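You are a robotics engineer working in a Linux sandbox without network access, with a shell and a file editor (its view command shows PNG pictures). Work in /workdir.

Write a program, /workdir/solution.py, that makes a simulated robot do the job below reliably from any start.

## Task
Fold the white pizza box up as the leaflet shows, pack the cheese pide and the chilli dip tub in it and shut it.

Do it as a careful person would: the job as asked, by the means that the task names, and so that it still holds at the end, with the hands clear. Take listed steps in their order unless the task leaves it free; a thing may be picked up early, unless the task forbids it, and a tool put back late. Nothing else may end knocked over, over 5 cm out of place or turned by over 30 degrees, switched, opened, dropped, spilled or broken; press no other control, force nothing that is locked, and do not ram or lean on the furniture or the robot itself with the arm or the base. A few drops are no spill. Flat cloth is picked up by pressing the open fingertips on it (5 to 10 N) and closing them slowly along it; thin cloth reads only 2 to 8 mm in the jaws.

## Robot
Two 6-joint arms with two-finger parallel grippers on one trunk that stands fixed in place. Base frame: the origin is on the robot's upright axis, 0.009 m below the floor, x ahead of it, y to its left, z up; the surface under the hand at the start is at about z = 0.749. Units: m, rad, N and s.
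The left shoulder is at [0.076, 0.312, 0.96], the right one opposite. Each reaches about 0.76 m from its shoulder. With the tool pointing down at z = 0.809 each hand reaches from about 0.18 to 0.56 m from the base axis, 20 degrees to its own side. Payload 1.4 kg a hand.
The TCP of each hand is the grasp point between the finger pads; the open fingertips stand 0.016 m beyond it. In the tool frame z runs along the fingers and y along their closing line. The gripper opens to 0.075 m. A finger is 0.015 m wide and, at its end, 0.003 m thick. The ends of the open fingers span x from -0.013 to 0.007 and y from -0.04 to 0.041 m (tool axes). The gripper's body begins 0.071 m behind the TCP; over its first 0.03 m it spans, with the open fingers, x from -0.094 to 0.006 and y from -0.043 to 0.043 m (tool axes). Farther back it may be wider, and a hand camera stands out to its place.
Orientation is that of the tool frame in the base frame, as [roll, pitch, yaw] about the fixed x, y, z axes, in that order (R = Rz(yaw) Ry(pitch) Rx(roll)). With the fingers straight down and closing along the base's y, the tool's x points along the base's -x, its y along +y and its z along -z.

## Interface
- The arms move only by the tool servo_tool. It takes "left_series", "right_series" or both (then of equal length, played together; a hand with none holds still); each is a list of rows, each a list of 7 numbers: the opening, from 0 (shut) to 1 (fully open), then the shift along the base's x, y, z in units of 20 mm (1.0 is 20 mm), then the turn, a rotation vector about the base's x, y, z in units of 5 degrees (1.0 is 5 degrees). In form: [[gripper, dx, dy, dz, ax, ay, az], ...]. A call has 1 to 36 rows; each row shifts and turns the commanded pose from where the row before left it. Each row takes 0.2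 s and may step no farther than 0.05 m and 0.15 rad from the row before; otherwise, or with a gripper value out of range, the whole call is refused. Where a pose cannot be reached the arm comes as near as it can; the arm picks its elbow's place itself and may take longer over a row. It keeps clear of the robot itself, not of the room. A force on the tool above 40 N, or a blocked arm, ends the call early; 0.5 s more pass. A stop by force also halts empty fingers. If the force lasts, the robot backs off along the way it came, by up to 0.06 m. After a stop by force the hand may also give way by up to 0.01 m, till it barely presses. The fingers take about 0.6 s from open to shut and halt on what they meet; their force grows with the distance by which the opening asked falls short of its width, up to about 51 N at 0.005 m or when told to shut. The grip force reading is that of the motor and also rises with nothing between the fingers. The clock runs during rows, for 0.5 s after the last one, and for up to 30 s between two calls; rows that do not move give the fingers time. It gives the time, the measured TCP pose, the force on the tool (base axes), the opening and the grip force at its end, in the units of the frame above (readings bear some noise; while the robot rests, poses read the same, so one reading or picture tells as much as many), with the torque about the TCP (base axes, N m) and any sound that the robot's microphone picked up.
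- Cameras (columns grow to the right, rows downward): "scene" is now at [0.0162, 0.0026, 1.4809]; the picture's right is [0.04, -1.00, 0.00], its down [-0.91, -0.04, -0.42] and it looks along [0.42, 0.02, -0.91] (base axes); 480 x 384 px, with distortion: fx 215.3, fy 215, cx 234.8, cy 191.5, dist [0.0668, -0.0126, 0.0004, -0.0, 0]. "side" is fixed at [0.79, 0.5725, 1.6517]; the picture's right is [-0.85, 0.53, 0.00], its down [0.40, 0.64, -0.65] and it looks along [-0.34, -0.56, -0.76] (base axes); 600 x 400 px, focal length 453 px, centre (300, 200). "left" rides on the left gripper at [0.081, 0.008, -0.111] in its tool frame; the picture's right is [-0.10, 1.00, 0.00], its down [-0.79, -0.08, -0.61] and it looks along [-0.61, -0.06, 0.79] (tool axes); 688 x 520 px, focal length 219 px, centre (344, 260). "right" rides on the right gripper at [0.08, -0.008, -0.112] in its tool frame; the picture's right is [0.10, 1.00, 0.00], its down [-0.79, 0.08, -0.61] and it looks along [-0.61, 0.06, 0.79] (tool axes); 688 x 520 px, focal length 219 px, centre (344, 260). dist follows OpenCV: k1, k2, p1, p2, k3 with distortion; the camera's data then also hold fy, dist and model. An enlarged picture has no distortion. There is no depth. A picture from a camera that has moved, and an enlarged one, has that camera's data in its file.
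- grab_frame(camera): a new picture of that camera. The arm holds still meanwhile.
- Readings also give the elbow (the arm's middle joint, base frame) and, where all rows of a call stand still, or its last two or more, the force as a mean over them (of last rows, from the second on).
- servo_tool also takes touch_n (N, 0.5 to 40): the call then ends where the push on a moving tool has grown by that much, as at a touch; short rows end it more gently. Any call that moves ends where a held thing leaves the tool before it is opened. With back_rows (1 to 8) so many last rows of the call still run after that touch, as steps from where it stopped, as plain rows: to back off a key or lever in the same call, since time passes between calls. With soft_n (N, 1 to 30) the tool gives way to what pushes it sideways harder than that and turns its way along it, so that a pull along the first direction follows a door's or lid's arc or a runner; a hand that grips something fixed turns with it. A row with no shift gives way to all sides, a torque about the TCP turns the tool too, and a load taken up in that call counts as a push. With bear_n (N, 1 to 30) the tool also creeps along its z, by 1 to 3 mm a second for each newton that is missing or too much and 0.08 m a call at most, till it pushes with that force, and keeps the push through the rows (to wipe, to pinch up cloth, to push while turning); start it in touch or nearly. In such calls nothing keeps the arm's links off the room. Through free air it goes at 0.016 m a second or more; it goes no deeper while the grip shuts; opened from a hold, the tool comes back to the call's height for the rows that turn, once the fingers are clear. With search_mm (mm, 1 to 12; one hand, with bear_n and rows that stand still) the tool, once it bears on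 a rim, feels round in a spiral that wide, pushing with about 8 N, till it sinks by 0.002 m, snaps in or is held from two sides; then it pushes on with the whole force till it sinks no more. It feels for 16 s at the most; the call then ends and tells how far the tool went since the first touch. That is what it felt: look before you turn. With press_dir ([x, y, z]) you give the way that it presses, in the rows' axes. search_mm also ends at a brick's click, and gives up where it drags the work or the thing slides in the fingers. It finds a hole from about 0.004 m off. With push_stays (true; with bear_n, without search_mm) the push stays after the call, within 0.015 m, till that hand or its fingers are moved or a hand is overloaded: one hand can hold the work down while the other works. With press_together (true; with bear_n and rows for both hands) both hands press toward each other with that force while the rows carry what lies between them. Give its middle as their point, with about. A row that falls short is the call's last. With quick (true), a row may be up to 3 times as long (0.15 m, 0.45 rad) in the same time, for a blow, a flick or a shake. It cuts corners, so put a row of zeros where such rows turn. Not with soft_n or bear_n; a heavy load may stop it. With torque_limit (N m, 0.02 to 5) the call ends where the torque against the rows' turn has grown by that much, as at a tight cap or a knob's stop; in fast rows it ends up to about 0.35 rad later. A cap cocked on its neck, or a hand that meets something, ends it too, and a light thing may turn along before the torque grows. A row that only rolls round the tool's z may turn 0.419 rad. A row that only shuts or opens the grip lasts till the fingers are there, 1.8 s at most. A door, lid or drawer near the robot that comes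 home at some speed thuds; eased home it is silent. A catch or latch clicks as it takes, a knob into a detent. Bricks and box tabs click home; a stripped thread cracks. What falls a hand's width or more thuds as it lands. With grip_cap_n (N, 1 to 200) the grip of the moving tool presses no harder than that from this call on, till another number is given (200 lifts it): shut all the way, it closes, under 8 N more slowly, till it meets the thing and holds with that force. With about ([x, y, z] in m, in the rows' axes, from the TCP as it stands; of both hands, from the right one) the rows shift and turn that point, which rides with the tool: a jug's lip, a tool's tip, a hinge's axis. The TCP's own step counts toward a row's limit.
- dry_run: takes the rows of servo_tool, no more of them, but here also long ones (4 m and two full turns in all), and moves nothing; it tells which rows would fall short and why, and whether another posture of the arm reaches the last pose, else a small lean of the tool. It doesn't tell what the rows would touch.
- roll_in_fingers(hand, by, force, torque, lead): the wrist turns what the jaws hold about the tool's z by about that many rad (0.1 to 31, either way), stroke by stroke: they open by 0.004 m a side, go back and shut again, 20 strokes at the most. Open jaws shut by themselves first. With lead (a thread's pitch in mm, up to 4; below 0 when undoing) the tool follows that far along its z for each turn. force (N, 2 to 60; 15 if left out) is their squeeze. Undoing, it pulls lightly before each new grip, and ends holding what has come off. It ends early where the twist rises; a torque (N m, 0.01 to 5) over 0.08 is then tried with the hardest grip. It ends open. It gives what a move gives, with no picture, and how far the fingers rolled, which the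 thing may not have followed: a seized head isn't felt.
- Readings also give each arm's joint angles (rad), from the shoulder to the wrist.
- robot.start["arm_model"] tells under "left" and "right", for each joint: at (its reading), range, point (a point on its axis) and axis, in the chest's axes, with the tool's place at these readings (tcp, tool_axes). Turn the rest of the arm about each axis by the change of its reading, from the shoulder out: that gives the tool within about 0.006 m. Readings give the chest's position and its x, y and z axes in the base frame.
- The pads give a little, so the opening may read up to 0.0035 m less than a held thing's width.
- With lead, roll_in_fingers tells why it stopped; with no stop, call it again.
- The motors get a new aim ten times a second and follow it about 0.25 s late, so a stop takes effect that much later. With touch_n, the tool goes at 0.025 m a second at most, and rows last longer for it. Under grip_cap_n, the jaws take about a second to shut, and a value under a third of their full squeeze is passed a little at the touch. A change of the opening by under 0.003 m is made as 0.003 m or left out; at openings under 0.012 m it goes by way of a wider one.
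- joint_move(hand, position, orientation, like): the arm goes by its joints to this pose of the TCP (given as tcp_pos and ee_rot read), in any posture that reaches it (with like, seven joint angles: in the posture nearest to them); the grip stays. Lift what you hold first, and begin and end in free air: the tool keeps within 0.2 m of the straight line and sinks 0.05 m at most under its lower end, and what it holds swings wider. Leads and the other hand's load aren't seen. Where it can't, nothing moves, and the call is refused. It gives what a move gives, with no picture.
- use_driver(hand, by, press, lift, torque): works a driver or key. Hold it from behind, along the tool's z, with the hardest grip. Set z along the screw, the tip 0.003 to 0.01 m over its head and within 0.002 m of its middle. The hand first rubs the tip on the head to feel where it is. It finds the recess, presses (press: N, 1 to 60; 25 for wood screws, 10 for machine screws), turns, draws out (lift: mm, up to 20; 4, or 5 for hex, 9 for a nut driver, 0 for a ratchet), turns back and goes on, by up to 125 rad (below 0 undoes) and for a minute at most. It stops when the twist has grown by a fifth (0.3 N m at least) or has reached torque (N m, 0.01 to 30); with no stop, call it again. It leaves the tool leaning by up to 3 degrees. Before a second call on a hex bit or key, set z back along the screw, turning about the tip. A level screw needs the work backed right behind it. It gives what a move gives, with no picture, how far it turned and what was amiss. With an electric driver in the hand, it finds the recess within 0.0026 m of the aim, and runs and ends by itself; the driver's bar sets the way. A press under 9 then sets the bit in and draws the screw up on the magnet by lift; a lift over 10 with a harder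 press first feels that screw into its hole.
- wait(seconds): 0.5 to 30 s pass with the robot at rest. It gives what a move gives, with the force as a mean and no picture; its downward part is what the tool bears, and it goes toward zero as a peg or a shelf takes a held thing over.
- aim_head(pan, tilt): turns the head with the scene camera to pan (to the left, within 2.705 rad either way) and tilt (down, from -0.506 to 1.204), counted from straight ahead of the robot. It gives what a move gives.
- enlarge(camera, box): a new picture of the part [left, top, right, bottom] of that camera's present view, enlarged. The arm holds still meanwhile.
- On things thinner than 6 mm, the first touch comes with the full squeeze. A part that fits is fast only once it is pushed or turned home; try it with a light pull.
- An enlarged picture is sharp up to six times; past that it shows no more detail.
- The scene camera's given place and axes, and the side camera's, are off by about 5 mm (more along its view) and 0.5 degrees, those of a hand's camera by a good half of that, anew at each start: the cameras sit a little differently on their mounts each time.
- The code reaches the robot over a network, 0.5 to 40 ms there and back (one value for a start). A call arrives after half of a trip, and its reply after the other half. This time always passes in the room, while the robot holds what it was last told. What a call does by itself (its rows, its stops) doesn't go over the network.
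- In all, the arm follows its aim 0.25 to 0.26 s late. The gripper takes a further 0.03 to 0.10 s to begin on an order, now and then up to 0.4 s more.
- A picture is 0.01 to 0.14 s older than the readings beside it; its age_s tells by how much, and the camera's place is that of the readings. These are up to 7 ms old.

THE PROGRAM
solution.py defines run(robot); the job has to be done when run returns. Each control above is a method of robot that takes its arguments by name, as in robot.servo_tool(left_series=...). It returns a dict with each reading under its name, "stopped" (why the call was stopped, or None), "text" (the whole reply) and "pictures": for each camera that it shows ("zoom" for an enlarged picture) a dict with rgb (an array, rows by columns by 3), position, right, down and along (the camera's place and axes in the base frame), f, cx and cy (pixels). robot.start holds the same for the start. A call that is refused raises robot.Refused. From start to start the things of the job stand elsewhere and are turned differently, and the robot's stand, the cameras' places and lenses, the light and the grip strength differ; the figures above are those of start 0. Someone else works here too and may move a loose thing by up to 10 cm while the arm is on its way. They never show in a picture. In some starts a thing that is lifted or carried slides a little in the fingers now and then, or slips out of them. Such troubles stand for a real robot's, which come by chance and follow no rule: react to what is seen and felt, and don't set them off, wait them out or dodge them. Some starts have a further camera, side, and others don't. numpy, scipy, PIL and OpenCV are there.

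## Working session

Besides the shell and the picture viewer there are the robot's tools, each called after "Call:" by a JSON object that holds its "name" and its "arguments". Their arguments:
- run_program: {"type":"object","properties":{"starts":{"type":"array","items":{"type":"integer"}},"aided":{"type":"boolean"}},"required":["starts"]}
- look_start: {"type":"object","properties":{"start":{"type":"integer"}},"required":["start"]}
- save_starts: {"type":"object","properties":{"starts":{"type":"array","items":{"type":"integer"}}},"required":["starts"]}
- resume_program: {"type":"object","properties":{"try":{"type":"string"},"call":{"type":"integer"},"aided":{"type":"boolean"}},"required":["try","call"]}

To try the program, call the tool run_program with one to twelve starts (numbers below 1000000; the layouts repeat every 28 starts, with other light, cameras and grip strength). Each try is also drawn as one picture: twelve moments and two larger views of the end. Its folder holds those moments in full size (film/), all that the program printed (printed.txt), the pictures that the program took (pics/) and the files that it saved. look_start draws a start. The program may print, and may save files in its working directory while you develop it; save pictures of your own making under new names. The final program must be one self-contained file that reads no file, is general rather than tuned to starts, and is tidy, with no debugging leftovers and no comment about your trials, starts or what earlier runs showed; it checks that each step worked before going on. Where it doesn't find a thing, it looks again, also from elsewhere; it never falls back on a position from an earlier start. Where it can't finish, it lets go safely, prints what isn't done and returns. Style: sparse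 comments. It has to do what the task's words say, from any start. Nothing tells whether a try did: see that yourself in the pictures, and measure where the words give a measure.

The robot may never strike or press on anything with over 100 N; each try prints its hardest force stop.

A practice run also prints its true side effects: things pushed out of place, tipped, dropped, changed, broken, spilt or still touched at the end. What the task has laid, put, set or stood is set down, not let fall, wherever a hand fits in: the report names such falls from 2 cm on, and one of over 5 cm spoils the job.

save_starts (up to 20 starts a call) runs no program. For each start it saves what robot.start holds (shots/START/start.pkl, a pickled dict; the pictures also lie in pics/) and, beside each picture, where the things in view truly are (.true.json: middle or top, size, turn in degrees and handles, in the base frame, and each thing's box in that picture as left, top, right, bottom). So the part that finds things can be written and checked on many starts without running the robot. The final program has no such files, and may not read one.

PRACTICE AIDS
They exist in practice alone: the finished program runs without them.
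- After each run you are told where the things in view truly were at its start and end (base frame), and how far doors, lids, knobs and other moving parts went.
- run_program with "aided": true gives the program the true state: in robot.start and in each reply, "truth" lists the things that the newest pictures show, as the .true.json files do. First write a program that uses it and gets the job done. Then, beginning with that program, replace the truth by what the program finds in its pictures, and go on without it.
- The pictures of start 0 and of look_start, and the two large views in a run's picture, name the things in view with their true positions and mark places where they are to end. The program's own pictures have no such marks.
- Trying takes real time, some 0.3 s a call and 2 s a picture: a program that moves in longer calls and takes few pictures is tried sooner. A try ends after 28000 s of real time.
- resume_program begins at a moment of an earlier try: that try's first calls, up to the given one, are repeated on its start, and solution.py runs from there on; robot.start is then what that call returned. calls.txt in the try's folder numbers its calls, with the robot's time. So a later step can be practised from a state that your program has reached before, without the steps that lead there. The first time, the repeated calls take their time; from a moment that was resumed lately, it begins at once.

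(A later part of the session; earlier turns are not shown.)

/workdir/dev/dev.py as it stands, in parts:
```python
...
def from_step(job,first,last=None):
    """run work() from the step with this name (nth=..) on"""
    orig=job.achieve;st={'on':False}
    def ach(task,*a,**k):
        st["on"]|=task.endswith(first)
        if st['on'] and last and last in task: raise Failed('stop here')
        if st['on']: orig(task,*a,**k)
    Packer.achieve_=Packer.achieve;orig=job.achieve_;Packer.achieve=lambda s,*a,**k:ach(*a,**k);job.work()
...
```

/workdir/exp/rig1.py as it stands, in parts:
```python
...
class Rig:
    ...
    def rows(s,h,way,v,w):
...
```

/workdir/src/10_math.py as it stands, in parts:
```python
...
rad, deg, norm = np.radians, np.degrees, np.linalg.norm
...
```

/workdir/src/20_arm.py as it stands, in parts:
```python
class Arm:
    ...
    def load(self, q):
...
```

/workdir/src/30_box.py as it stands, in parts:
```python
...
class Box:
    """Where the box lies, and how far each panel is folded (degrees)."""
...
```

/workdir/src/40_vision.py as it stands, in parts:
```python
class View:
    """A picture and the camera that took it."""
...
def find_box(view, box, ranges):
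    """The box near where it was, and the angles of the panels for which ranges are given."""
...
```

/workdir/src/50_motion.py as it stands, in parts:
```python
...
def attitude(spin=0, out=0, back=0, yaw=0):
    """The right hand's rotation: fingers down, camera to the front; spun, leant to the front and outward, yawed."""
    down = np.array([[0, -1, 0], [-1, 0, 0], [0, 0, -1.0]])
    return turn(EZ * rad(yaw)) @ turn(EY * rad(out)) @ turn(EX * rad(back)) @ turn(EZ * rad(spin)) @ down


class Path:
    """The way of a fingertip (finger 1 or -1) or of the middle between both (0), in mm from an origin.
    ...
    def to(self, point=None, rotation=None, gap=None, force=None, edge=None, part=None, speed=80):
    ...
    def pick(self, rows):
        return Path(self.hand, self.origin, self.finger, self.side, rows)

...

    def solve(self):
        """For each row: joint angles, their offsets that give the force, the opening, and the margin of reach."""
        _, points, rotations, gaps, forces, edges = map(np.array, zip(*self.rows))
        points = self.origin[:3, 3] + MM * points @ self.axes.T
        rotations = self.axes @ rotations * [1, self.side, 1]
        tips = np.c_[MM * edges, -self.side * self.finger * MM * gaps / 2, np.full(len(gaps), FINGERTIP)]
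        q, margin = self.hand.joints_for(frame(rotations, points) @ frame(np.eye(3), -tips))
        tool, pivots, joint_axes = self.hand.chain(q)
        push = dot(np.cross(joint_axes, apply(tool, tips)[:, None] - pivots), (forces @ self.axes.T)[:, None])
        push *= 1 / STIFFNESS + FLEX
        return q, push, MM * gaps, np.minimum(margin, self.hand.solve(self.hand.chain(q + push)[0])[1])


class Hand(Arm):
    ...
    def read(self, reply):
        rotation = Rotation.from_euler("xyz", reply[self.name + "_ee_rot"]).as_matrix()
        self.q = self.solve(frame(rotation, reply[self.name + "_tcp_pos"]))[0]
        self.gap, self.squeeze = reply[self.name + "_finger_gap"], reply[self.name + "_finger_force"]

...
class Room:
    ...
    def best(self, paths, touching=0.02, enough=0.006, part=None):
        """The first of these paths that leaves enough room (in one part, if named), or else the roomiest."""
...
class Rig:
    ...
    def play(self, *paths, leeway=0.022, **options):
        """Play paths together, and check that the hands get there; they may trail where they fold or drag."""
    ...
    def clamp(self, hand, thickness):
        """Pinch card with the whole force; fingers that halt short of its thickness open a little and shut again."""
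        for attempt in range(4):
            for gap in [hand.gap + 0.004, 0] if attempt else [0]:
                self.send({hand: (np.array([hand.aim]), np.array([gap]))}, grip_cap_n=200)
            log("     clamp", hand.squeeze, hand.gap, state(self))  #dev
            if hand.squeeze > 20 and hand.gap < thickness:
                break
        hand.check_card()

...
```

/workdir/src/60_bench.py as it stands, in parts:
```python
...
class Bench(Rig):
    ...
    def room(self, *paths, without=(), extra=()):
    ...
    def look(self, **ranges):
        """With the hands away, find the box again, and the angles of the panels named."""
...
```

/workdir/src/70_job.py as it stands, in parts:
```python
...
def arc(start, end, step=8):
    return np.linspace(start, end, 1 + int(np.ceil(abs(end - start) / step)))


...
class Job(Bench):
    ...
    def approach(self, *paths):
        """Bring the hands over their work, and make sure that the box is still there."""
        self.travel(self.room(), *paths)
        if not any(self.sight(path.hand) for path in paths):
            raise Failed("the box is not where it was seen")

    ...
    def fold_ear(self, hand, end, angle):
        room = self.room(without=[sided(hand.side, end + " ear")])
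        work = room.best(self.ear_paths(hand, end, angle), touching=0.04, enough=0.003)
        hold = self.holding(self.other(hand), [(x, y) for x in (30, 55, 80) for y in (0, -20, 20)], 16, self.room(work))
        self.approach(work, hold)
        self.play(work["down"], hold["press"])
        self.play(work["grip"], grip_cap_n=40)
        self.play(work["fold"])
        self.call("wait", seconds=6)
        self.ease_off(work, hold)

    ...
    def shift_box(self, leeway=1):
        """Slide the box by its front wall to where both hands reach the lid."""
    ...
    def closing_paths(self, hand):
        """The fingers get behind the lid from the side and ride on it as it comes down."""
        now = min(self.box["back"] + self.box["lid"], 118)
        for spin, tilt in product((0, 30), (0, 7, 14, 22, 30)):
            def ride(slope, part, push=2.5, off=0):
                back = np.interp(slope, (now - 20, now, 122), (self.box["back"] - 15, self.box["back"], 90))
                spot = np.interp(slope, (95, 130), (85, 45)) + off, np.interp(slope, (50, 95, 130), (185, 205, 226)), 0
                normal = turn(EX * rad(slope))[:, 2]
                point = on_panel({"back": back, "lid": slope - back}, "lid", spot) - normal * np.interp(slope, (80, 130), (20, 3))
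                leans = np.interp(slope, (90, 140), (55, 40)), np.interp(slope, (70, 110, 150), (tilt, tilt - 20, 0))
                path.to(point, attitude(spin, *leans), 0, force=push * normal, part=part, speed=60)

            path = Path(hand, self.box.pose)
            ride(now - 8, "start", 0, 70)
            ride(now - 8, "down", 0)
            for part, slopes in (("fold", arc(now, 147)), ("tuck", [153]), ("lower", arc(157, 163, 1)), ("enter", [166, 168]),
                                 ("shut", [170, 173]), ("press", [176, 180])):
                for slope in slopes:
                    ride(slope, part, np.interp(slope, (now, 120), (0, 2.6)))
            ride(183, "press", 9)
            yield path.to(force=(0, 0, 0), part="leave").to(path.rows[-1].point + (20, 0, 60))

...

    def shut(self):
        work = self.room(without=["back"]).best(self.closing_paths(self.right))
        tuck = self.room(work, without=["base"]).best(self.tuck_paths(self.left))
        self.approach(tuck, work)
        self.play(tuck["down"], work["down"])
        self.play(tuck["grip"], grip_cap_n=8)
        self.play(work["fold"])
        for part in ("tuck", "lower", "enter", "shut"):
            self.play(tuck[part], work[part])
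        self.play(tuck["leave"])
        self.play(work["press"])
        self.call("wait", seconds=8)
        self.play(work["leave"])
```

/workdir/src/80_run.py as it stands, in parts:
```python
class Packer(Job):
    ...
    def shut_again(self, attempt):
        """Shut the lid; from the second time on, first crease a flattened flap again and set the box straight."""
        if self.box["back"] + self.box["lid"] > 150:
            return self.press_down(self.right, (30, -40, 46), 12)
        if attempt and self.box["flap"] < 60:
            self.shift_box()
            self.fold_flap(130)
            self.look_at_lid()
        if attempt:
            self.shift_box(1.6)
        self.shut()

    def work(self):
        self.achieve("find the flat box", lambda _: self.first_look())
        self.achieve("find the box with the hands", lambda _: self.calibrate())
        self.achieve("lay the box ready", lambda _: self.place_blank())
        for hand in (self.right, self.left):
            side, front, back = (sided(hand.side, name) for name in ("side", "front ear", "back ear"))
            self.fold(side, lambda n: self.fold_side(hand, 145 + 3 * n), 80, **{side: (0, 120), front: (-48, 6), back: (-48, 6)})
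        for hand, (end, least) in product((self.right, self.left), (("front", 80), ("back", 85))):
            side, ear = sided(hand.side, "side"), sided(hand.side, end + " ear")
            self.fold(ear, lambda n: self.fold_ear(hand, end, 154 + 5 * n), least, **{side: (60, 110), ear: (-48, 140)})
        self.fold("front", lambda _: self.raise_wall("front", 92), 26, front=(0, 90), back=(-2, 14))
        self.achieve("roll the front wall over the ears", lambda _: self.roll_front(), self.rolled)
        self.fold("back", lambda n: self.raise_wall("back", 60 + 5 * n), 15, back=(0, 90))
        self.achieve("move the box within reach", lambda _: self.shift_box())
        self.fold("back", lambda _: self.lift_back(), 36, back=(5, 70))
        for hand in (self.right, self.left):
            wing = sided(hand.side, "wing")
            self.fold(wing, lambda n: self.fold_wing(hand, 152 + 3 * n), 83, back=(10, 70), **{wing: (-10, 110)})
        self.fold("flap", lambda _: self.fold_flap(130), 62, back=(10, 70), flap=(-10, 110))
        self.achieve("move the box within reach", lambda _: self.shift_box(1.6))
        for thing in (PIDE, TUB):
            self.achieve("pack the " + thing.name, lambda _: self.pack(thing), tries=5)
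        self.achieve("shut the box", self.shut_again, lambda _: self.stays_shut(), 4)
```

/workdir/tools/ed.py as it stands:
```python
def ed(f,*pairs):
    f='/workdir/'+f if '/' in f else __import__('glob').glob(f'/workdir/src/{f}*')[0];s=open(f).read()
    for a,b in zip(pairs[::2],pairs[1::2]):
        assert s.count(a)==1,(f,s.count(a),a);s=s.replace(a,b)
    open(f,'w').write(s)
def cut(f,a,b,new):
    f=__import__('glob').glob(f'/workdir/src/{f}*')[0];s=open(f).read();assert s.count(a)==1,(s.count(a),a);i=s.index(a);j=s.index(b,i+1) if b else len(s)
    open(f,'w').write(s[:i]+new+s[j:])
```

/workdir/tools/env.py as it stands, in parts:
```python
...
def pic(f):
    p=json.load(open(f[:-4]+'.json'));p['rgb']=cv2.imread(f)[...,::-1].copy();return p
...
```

View /workdir/pics/m0.png

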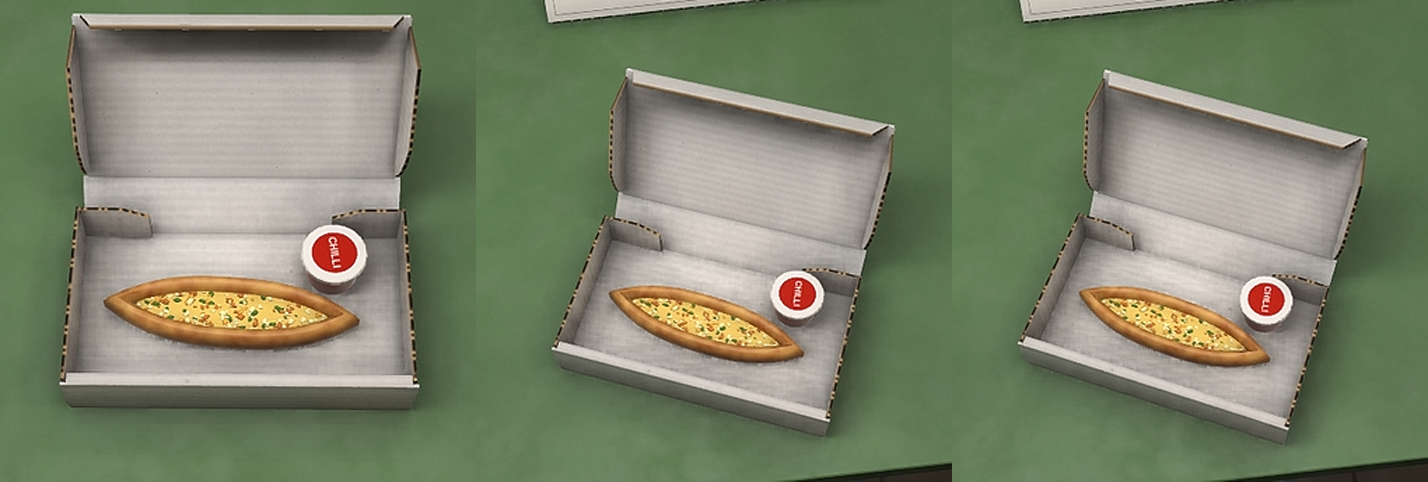

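```bash
cd /workdir && for d in runs/086_start* runs/084_start37 runs/084_start210; do echo -n "$(basename $d | cut -c10-): "; tac $d/log.txt | sed -n '/CP.*fold the right wing/,/CP.*fold the back/p' | tac | grep -E 'plan right|r.fold|look' | sed -E 's/ *plan right //; s/ *r.fold \([-0-9 ]*\)//; s/ *look.*(RS=[0-9/]*).*(RW=[0-9/]*).*/ -> \1 \2 |/; s/box.*\]//; s/ g2//;s/  */ /g' | tr '\n' ' '; echo; done; grep -E 'RS=9[1-9]|CP' runs/086_start226/log.txt | sed -n '/CP.*fold the front t/,/CP.*right wing/p' | sed 's/  */ /g' | cut -c1-110
```

```text
211: 9 #1  e(-5 -6 1) F(1 1 -2) back=69 lid=19 flap=-9 RW=148   -> RS=89/90 RW=86/88 | 
223: 20 #0  e(-6 -5 -2) F(1 1 0) back=67 lid=19 flap=-15 RW=149   -> RS=89/90 RW=87/89 | 
224: 9 #0  e(-7 -8 -3) F(1 1 0) back=66 lid=21 flap=-8 RW=146   -> RS=89/90 RW=87/87 | 
225: 12 #1  e(-5 -6 -1) F(1 1 -1) back=67 lid=23 flap=-10 RW=148   -> RS=89/91 RW=87/88 | 
226: 12 #0  e(-6 -5 -3) F(1 1 0) g3 back=64 lid=22 flap=-8 RW=144  -> RS=89/91 RW=85/86 | 
227: 9 #0  e(-4 -5 1) F(0 1 -3) back=71 lid=14 flap=-8 RW=147   -> RS=89/90 RW=87/88 | 
228: 17 #0  e(-7 -6 -2) F(1 1 -1) g3 back=65 lid=22 flap=-8 RW=145  -> RS=89/90 RW=85/86 | 
252: 6 #0  e(-8 -7 -1) F(1 1 -1) back=64 lid=23 flap=-9 RW=147   -> RS=89/90 RW=87/88 | 
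253: 8 #0  e(-8 -2 1) F(1 1 -2) back=65 lid=21 flap=-10 RW=148  -> RS=89/90 RW=88/89 | 
254: 11 #0  e(-3 -12 -1) F(1 2 0) g4 back=61 lid=25 RW=121  -> RS=89/90 RW=71/73 | 13 #1  e(8 -5 2) F(-1 1 -3) back=69 lid=17 flap=-11 RW=149   -> RS=89/90 RW=87/89 | 
255: 13 #0  e(-5 -6 0) F(1 2 -2) back=66 lid=20 flap=-10 RW=148   -> RS=89/90 RW=88/88 | 
256: 17 #0  e(-7 -6 -2) F(1 2 -1) back=65 lid=21 flap=-11 RW=148  -> RS=89/90 RW=88/89 | 
37: 11 #0  e(-5 -8 0) F(1 2 -1) g3 back=60 lid=25 RW=135 LB=87  -> RS=89/90 RW=82/80 | 10 #1  e(18 -12 4) F(-3 2 -4) back=61 lid=19 RW=144   -> RS=89/90 RW=87/86 | 
210: 10 #0  e(-6 -9 -1) F(1 2 0) g3 back=64 lid=23 RW=131  -> RS=89/90 RW=77/78 | 11 #1  e(9 -6 6) F(-2 1 -5) back=69 lid=16 flap=-2 RW=147   -> RS=89/90 RW=86/88 | 
== CP 265 fold the front t 562 real 684
== CP 303 roll the front wall over the ears t 621 real 780
== CP 314 fold the back t 653 real 822
== CP 325 move the box within reach t 674 real 841
== CP 336 fold the back t 712 real 883
== CP 351 fold the right wing t 762 real 964
```

```bash
cd /workdir && for d in runs/086_start* runs/084_start37 runs/084_start210; do echo -n "$(basename $d | cut -c10-): "; tac $d/log.txt | sed -n '/CP.*fold the left wing/,/CP.*fold the back/p' | tac | grep -E 'clamp|[lr].fold' | sed -E 's/ *clamp ([0-9.]+) ([0-9.]+).*/c \1 \2/; s/ *[lr].fold.*([RL]W=[0-9]+).*/ \1 |/' | tr '\n' ' '; echo; done
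```

```text
211: c 59.7 0.0022  RW=148 | c 7.1 0.008 c 60.2 0.0022  LW=148 | 
223: c 19.8 0.0032 c 53.1 0.0022  RW=149 | c 6.9 0.0045 c 59.8 0.0022  LW=149 | 
224: c 50.7 0.0022  RW=146 | c 7.8 0.0065 c 12.3 0.004 c 51.2 0.0022  LW=149 | 
225: c 53.2 0.0022  RW=148 | c 8.3 0.005 c 53.5 0.0022  LW=149 | 
226: c 21.3 0.0029  RW=144 | c 6.2 0.0062 c 22.2 0.0026  LW=148 | 
227: c 58.5 0.0023  RW=147 | c 58.1 0.0023  LW=146 | 
228: c 22.4 0.0028  RW=145 | c 10.1 0.0043 c 55.9 0.0022  LW=149 | 
252: c 6.6 0.0061 c 51.4 0.0023  RW=147 | c 7.2 0.0067 c 11.1 0.0041 c 51.5 0.0023  LW=149 | 
253: c 11.6 0.0049 c 53.4 0.0024  RW=148 | c 7.2 0.0051 c 29.9 0.0024  LW=149 | 
254: c 20.6 0.003  RW=121 | c 56.7 0.0023  RW=149 | c 8.4 0.0044 c 56.9 0.0023  LW=150 | 
255: c 57.7 0.0022  RW=148 | c 9.4 0.004 c 38.0 0.0022  LW=148 | 
256: c 56.4 0.0022  RW=148 | c 7.7 0.0048 c 33.5 0.0024  LW=148 | 
37: c 25.4 0.0027  RW=135 | c 29.5 0.0024  RW=144 | c 6.3 0.0045 c 60.4 0.0021  LW=149 | 
210: c 21.9 0.0029  RW=131 | c 26.5 0.0027  RW=147 | c 7.5 0.008 c 7.9 0.004 c 57.2 0.0023  LW=150 | 
```

```bash
cd /workdir && for d in runs/086_start* runs/084_start*; do sed -n '/CP.*fold the front t/,/CP.*roll the front/p' $d/log.txt | grep clamp | sed -E 's/ *clamp ([0-9.]+) ([0-9.]+).*/\1 \2/' | tr '\n' ','; echo -n ' | '; done; echo
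python3 - <<'E'
exec(open('tools/ed.py').read())
ed('50','''        for attempt in range(4):
            for gap in''','''        for attempt in range(8):
            for gap in''','hand.squeeze > 20 and','hand.squeeze > 42 - 3 * attempt and',
'''    def solve(self):
        """For each row''','''    def undoing(self, *parts):
        return self.pick([row for row in self.rows[::-1] if row.part in parts])

    def solve(self):
        """For each row''')
ed('70','''        self.play(work["fold"])
        for part in ("tuck",''','''        try:
            self.play(work["swing"], leeway=0.019)
        except Failed:
            self.play(work.undoing("swing", "down", "start"))
            self.play(tuck.undoing("grip").to().to())
            self.play(tuck.undoing("down", "start"))
            raise
        for part in ("tuck",''','''(("fold", arc(now, 147)),''','''(("swing", arc(now, 147)),''',
'''    def shut(self):''','''    def spread_paths(self, hand):
        for y, out, back in product((-20, -35), (0, 10, 20), (0, 12, 24)):
            path = Path(hand, self.box.pose).to((105, y, 75), attitude(0, out, back), 0).to((105, y, 37), part="spread")
            path.to((117, y, 37), speed=20).to(force=(8, 0, 0)).to().to().to()
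            yield path.to(force=(0, 0, 0), part="leave").to((107, y, 39), speed=30).to((107, y, 75))

    def spread_sides(self):
        """Push both sides outward, so that the wings pass between them."""
        right = self.room().best(self.spread_paths(self.right))
        left = self.room(right).best(self.spread_paths(self.left))
        self.approach(left, right)
        for part in ("spread", "leave"):
            self.play(left[part], right[part])
        self.look()

    def shut(self):''')
ed('80','''            self.shift_box(1.6)
        self.shut()''','''            self.spread_sides()
            self.shift_box(1.6)
        self.shut()''','''"""Shut the lid; from the second time on, first crease a flattened flap again and set the box straight."""''','''"""Shut the lid; from the second time on, first crease a flattened flap, spread the sides and set the box straight."""''','152 + 3 * n), 83,','152 + 3 * n), 85.5,')
E
tools/build <<'E'
FROM='086_start226/cp430'
def script(job,resumed): from_step(job,'shut the box')
E
```

```text
45.0 0.0084, | 40.6 0.0086, | 40.6 0.0085, | 52.3 0.0084, | 47.6 0.0085, | 48.9 0.0084, | 47.3 0.0084, | 51.0 0.0084, | 53.1 0.0085, | 47.4 0.0085, | 43.0 0.0084, | 49.9 0.0086, | 42.4 0.0084, | 50.5 0.0083, | 50.4 0.0085, | 51.1 0.0086, | 44.2 0.0085, | 44.9 0.0085, | 45.9 0.0086, | 49.6 0.0086, | 44.9 0.0084, | 49.3 0.0086, | 44.3 0.0087, | 30.0 0.009, | 
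```

Call:
{"name": "resume_program", "arguments": {"try": "086_start226", "call": 430, "aided": true}}

```text
start 226: the program ran to its end; ended at 1070 s after 41 calls; force stops 0; side effects: none; picture: runs/087_start226/film.png
truly, at the start (base frame, m): white pizza box middle [0.384, 0.061, 0.732], turned -103.0 degrees; cheese pide middle [0.397, 0.396, 0.748], turned -73.0 degrees; white pizza box inside top [0.385, 0.061, 0.734], turned -103.0 degrees; chilli dip tub middle [0.461, -0.186, 0.747], turned -146.0 degrees; white pizza box right front ear middle [0.258, -0.058, 0.732], turned to -0.0 degrees (shut 90.0, open 0.0); white pizza box right side middle [0.352, -0.08, 0.732], turned to 0.0 degrees (shut 90.0, open 0.0); white pizza box front wall middle [0.292, 0.082, 0.732], turned to -0.0 degrees (shut 90.0, open 0.0); white pizza box wall top middle [0.267, 0.087, 0.732], turned to -0.0 degrees (shut 90.0, open 0.0); white pizza box inner wall middle [0.242, 0.093, 0.732], turned to -0.0 degrees (shut 90.0, open 0.0); white pizza box right back ear middle [0.444, -0.1, 0.732], turned to 0.0 degrees (shut 90.0, open 0.0); white pizza box left front ear middle [0.321, 0.223, 0.732], turned to -0.0 degrees (shut 90.0, open 0.0); white pizza box left side middle [0.415, 0.202, 0.732], turned to 0.0 degrees (shut 90.0, open 0.0); white pizza box back wall middle [0.476, 0.04, 0.732], turned to -0.0 degrees (shut 90.0, open 0.0); pide board middle [0.397, 0.396, 0.734], turned -161.0 degrees; white pizza box right lid wing middle [0.536, -0.11, 0.732], turned to 0.0 degrees (shut 90.0, open 0.0); white pizza box left back ear middle [0.507, 0.181, 0.732], turned to 0.0 degrees (shut 90.0, open 0.0)
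truly, at the end (base frame, m): white pizza box middle [0.382, 0.005, 0.732], turned -92.0 degrees; cheese pide middle [0.38, 0.013, 0.745], turned -97.0 degrees; white pizza box inside top [0.384, 0.005, 0.734], turned -92.0 degrees; chilli dip tub middle [0.414, -0.066, 0.75], turned -177.0 degrees; pide board middle [0.397, 0.396, 0.734], turned -161.0 degrees
truly, parts that move: white pizza box right front ear turns from 90 (shut) to 0 (open) degrees: -0 at the start, -27.9 to 152.5 on the way, 89.6 at the end; white pizza box right side turns from 90 (shut) to 0 (open) degrees: 0 at the start, 0 to 146.6 on the way, 89.5 at the end; white pizza box front wall turns from 90 (shut) to 0 (open) degrees: -0 at the start, -0 to 90.8 on the way, 89.3 at the end; white pizza box wall top turns from 90 (shut) to 0 (open) degrees: -0 at the start, -0 to 97.7 on the way, 88.7 at the end; white pizza box inner wall turns from 90 (shut) to 0 (open) degrees: -0 at the start, -0 to 109.5 on the way, 90.4 at the end; white pizza box right back ear turns from 90 (shut) to 0 (open) degrees: 0 at the start, -27.9 to 152.6 on the way, 89.4 at the end; white pizza box left front ear turns from 90 (shut) to 0 (open) degrees: -0 at the start, -31.5 to 152.4 on the way, 89.6 at the end; white pizza box left side turns from 90 (shut) to 0 (open) degrees: 0 at the start, 0 to 147.4 on the way, 89.5 at the end
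Trouble (shut the box): the right hand is held up
```

```bash
cd /workdir && cp old/final_085.py solution.py; sed -E 's/  */ /g;s/\?//g; s/ front=[0-9/]+ rim=[0-9/]+ inner=[0-9/]+//; s/ [RL][FB]=[0-9]+\/[0-9]+//g' runs/087_start226/log.txt | cut -c1-170
```

```text
resume /workdir/runs/086_start226/cp430_956.pkl
 plan right 22 #1
 plan left 13 #1
 sight left 248 247 0.9
 l.down (47 -68 39) e(-3 -1 2) F(-1 3 -3) r.down (86 179 45) e(1 0 -3) F(-1 1 0) 
 l.grip (48 -67 38) e(-2 0 1) F(0 1 -2) g14 
 r.swing (40 8 126) e(-5 26 16) F(-2 -3 -7) lid=42 RB=91 box+[2 2 0 1 0]
 r.start (155 180 49) e(0 1 1) F(0 1 0) back=47 lid=20
 l.grip (48 -67 38) e(-2 0 1) F(0 1 -2) 
 l.start (50 -71 72) e(0 -1 -3) F(0 0 0) 
ERROR Failed('the right hand is held up') [('shut', 1734), ('play', 835)]
 shut 0.8333333
 look 444 0/394 [378. -0.] -89 [-5. -5.] back=51/47 lid=18/20 flap=74/76 RS=89/91 RW=85/84 LS=89/90 LW=89/88
AGAIN shut the box
 plan right 8 #0
 plan left 8 #0
 sight left 123 155 14.3
 sight right 150 158 5.9
 l.spread (115 -24 37) e(-2 -4 0) F(8 1 0) r.spread (117 -23 35) e(0 -3 -2) F(8 1 1) 
 l.leave (107 -22 73) e(0 -2 -2) F(0 0 1) r.leave (109 -21 71) e(2 -1 -4) F(0 0 1) 
 look 453 296/394 [378. -1.] -89 [-5. -5.] back=51/46 lid=18/20 flap=74/76 RS=89/89 RW=85/84 LS=89/89 LW=89/88
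 found tub [414. -70.] 0 [-5. -6.] -174.0 0
 shift to [0.37 0. ] -89.99999999999999
 plan right 22 #1
 plan left 13 #1
 sight left 249 250 0.6
 l.down (48 -67 40) e(-2 0 3) F(-1 3 -3) r.down (86 158 83) e(1 0 -3) F(-1 1 0) 
 l.grip (49 -68 38) e(-1 -1 1) F(0 1 -2) g14 
 r.swing (48 -23 105) e(3 -5 -5) F(-1 -1 -2) lid=60
 l.tuck (51 -68 41) e(1 0 2) F(-1 0 -2) g10 r.tuck (44 -17 105) e(-1 7 5) F(-1 -1 -5) lid=67 flap=100 box+[ 1 0 0 -2 0]
 l.lower (50 -73 40) e(0 -5 1) F(0 1 -2) g10 r.lower (44 -26 89) e(-1 6 6) F(-2 -1 -5) lid=73 flap=94 box+[-4 0 0 0 0]
 l.enter (48 -71 40) e(-2 -3 1) F(-1 1 -2) g11 r.enter (45 -27 80) e(0 8 6) F(-2 -1 -5) lid=77 flap=98
 l.shut (49 -72 41) e(-1 -4 2) F(0 2 -3) g11 r.shut (47 -34 64) e(2 3 0) F(-1 -1 -3) lid=86 flap=94
 l.leave (87 -96 74) e(-3 -1 -1) F(0 1 -2) back=86 flap=91 box+[ 2 0 0 -1 0]
 r.press (48 -37 45) e(3 1 -1) F(-1 0 -9) back=90 lid=93 flap=87
 r.leave (65 -40 101) e(0 -2 -4) F(1 0 1) 
 shut 1.0
 dark 7
== CP 471 shut the box t 1070 real 1081
```

```bash
cd /workdir && python3 - <<'E'
exec(open('tools/ed.py').read())
ed('50','42 - 3 * attempt','36 - 2 * attempt')
E
cat tools/env.py | head -30; export OMP_NUM_THREADS=1; python3 - <<'E'
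exec(open('tools/env.py').read())
import pickle
z,corr,gains,pose,angles,ranges,T,fresh=pickle.load(open('runs/086_start211/look158.pkl','rb'))
box=Box(pose,angles)
S={'left side':(0,120),'left front ear':(-48,6),'left back ear':(-48,6)}
def R(s,e): return {s+' side':(60,110),s+' '+e+' ear':(-48,140)}
for n,r in ((199,S),(213,R('right','front')),(228,R('right','back')),(242,R('right','back')),(256,R('right','back')),(260,R('left','front')),(275,R('left','front')),(289,R('left','front'))):
    v=View(pic(f'runs/085_start211/pics/{n}_zoom'),corr,gains)
    f=find_box(v,box,r);box=f.box
    print(n,round(f.share,2),(box.centre*1000).round(),round(deg(box.yaw)),{k:round(a) for k,a in box.angles.items() if abs(a)>1})
E
```

```text
import pickle,json,glob,time,sys,os
for f in sorted(glob.glob('/workdir/src/*.py')): exec(compile(open(f).read(),f,'exec'))
np.set_printoptions(precision=2,suppress=True,linewidth=170)
def truth(s):
    T={}
    for f in glob.glob(f'/workdir/shots/{s}/pics/*.true.json'):
        for t in json.load(open(f))['things']: T[t['name']]=t
    return T
def start(s): return pickle.load(open(f'/workdir/shots/{s}/start.pkl','rb'))
def pic(f):
    p=json.load(open(f[:-4]+'.json'));p['rgb']=cv2.imread(f)[...,::-1].copy();return p
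def draw(view,box,k=2):
    im=cv2.resize((view.rgb-8).clip(0,255).astype(np.uint8),None,fx=k,fy=k)
    for u in view.project(box.outline(view.eye)[1])*k: cv2.circle(im,tuple(int(x) for x in u),1,(255,0,0),-1)
    return im
def save(ims,cols=2,f='/workdir/pics/m0.png'):
    h=max(i.shape[0] for i in ims);w=max(i.shape[1] for i in ims);M=np.zeros((h*-(-len(ims)//cols),w*cols,3),np.uint8)
    for k,i in enumerate(ims): M[k//cols*h:,k%cols*w:][:i.shape[0],:i.shape[1]]=i
    cv2.imwrite(f,M[...,::-1])
def loadjob(f):
    os.makedirs('/tmp/fk',exist_ok=True);f=os.path.abspath(glob.glob(f)[0]);os.chdir('/tmp/fk');exec(open('/workdir/dev/dev.py').read(),globals());os.chdir('/workdir')
    class R:
        def grab_frame(s,camera): return {'pictures':{camera:s.p}}
        def enlarge(s,camera,box): return {'pictures':{'zoom':s.p}}
    return unpack(R(),f)Traceback (most recent call last):
  File "<stdin>", line 8, in <module>
  File "<string>", line 11, in pic
FileNotFoundError: [Errno 2] No such file or directory: 'runs/085_start211/pics/199_.json'
```

```bash
cd /workdir && diff -r old/src_085 src; cat tools/final; ls runs | tail -20
```

```text
diff -r old/src_085/50_motion.py src/50_motion.py
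40a41,43
>     def undoing(self, *parts):
>         return self.pick([row for row in self.rows[::-1] if row.part in parts])
> 
212c215
<         for attempt in range(4):
---
>         for attempt in range(8):
216c219
<             if hand.squeeze > 20 and hand.gap < thickness:
---
>             if hand.squeeze > 36 - 2 * attempt and hand.gap < thickness:
diff -r old/src_085/70_job.py src/70_job.py
617c617
<             for part, slopes in (("fold", arc(now, 147)), ("tuck", [153]), ("lower", arc(157, 163, 1)), ("enter", [166, 168]),
---
>             for part, slopes in (("swing", arc(now, 147)), ("tuck", [153]), ("lower", arc(157, 163, 1)), ("enter", [166, 168]),
635a636,650
>     def spread_paths(self, hand):
>         for y, out, back in product((-20, -35), (0, 10, 20), (0, 12, 24)):
>             path = Path(hand, self.box.pose).to((105, y, 75), attitude(0, out, back), 0).to((105, y, 37), part="spread")
>             path.to((117, y, 37), speed=20).to(force=(8, 0, 0)).to().to().to()
>             yield path.to(force=(0, 0, 0), part="leave").to((107, y, 39), speed=30).to((107, y, 75))
> 
>     def spread_sides(self):
>         """Push both sides outward, so that the wings pass between them."""
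>         right = self.room().best(self.spread_paths(self.right))
>         left = self.room(right).best(self.spread_paths(self.left))
>         self.approach(left, right)
>         for part in ("spread", "leave"):
>             self.play(left[part], right[part])
>         self.look()
> 
642c657,663
<         self.play(work["fold"])
---
>         try:
>             self.play(work["swing"], leeway=0.019)
>         except Failed:
>             self.play(work.undoing("swing", "down", "start"))
>             self.play(tuck.undoing("grip").to().to())
>             self.play(tuck.undoing("down", "start"))
>             raise
diff -r old/src_085/80_run.py src/80_run.py
63c63
<         """Shut the lid; from the second time on, first crease a flattened flap again and set the box straight."""
---
>         """Shut the lid; from the second time on, first crease a flattened flap, spread the sides and set the box straight."""
70a71
>             self.spread_sides()
91c92
<             self.fold(wing, lambda n: self.fold_wing(hand, 152 + 3 * n), 83, back=(10, 70), **{wing: (-10, 110)})
---
>             self.fold(wing, lambda n: self.fold_wing(hand, 152 + 3 * n), 85.5, back=(10, 70), **{wing: (-10, 110)})
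#!/bin/bash
cd /workdir; cat src/*.py | grep -v '#dev$' | cat -s | python3 -c "
import sys,re
s=sys.stdin.read()
s=re.sub(r'\n+(?=(def|class) )','\n\n\n',s)
s=re.sub(r'(\n    [^\n]*)\n+(?=[A-Za-z])',r'\1\n\n\n',s)
open('solution.py','w').write(s.rstrip()+'\n');compile(s,'s','exec')"
085_start216
085_start217
085_start218
085_start219
085_start220
085_start221
085_start222
086_start211
086_start223
086_start224
086_start225
086_start226
086_start227
086_start228
086_start252
086_start253
086_start254
086_start255
086_start256
087_start226
```

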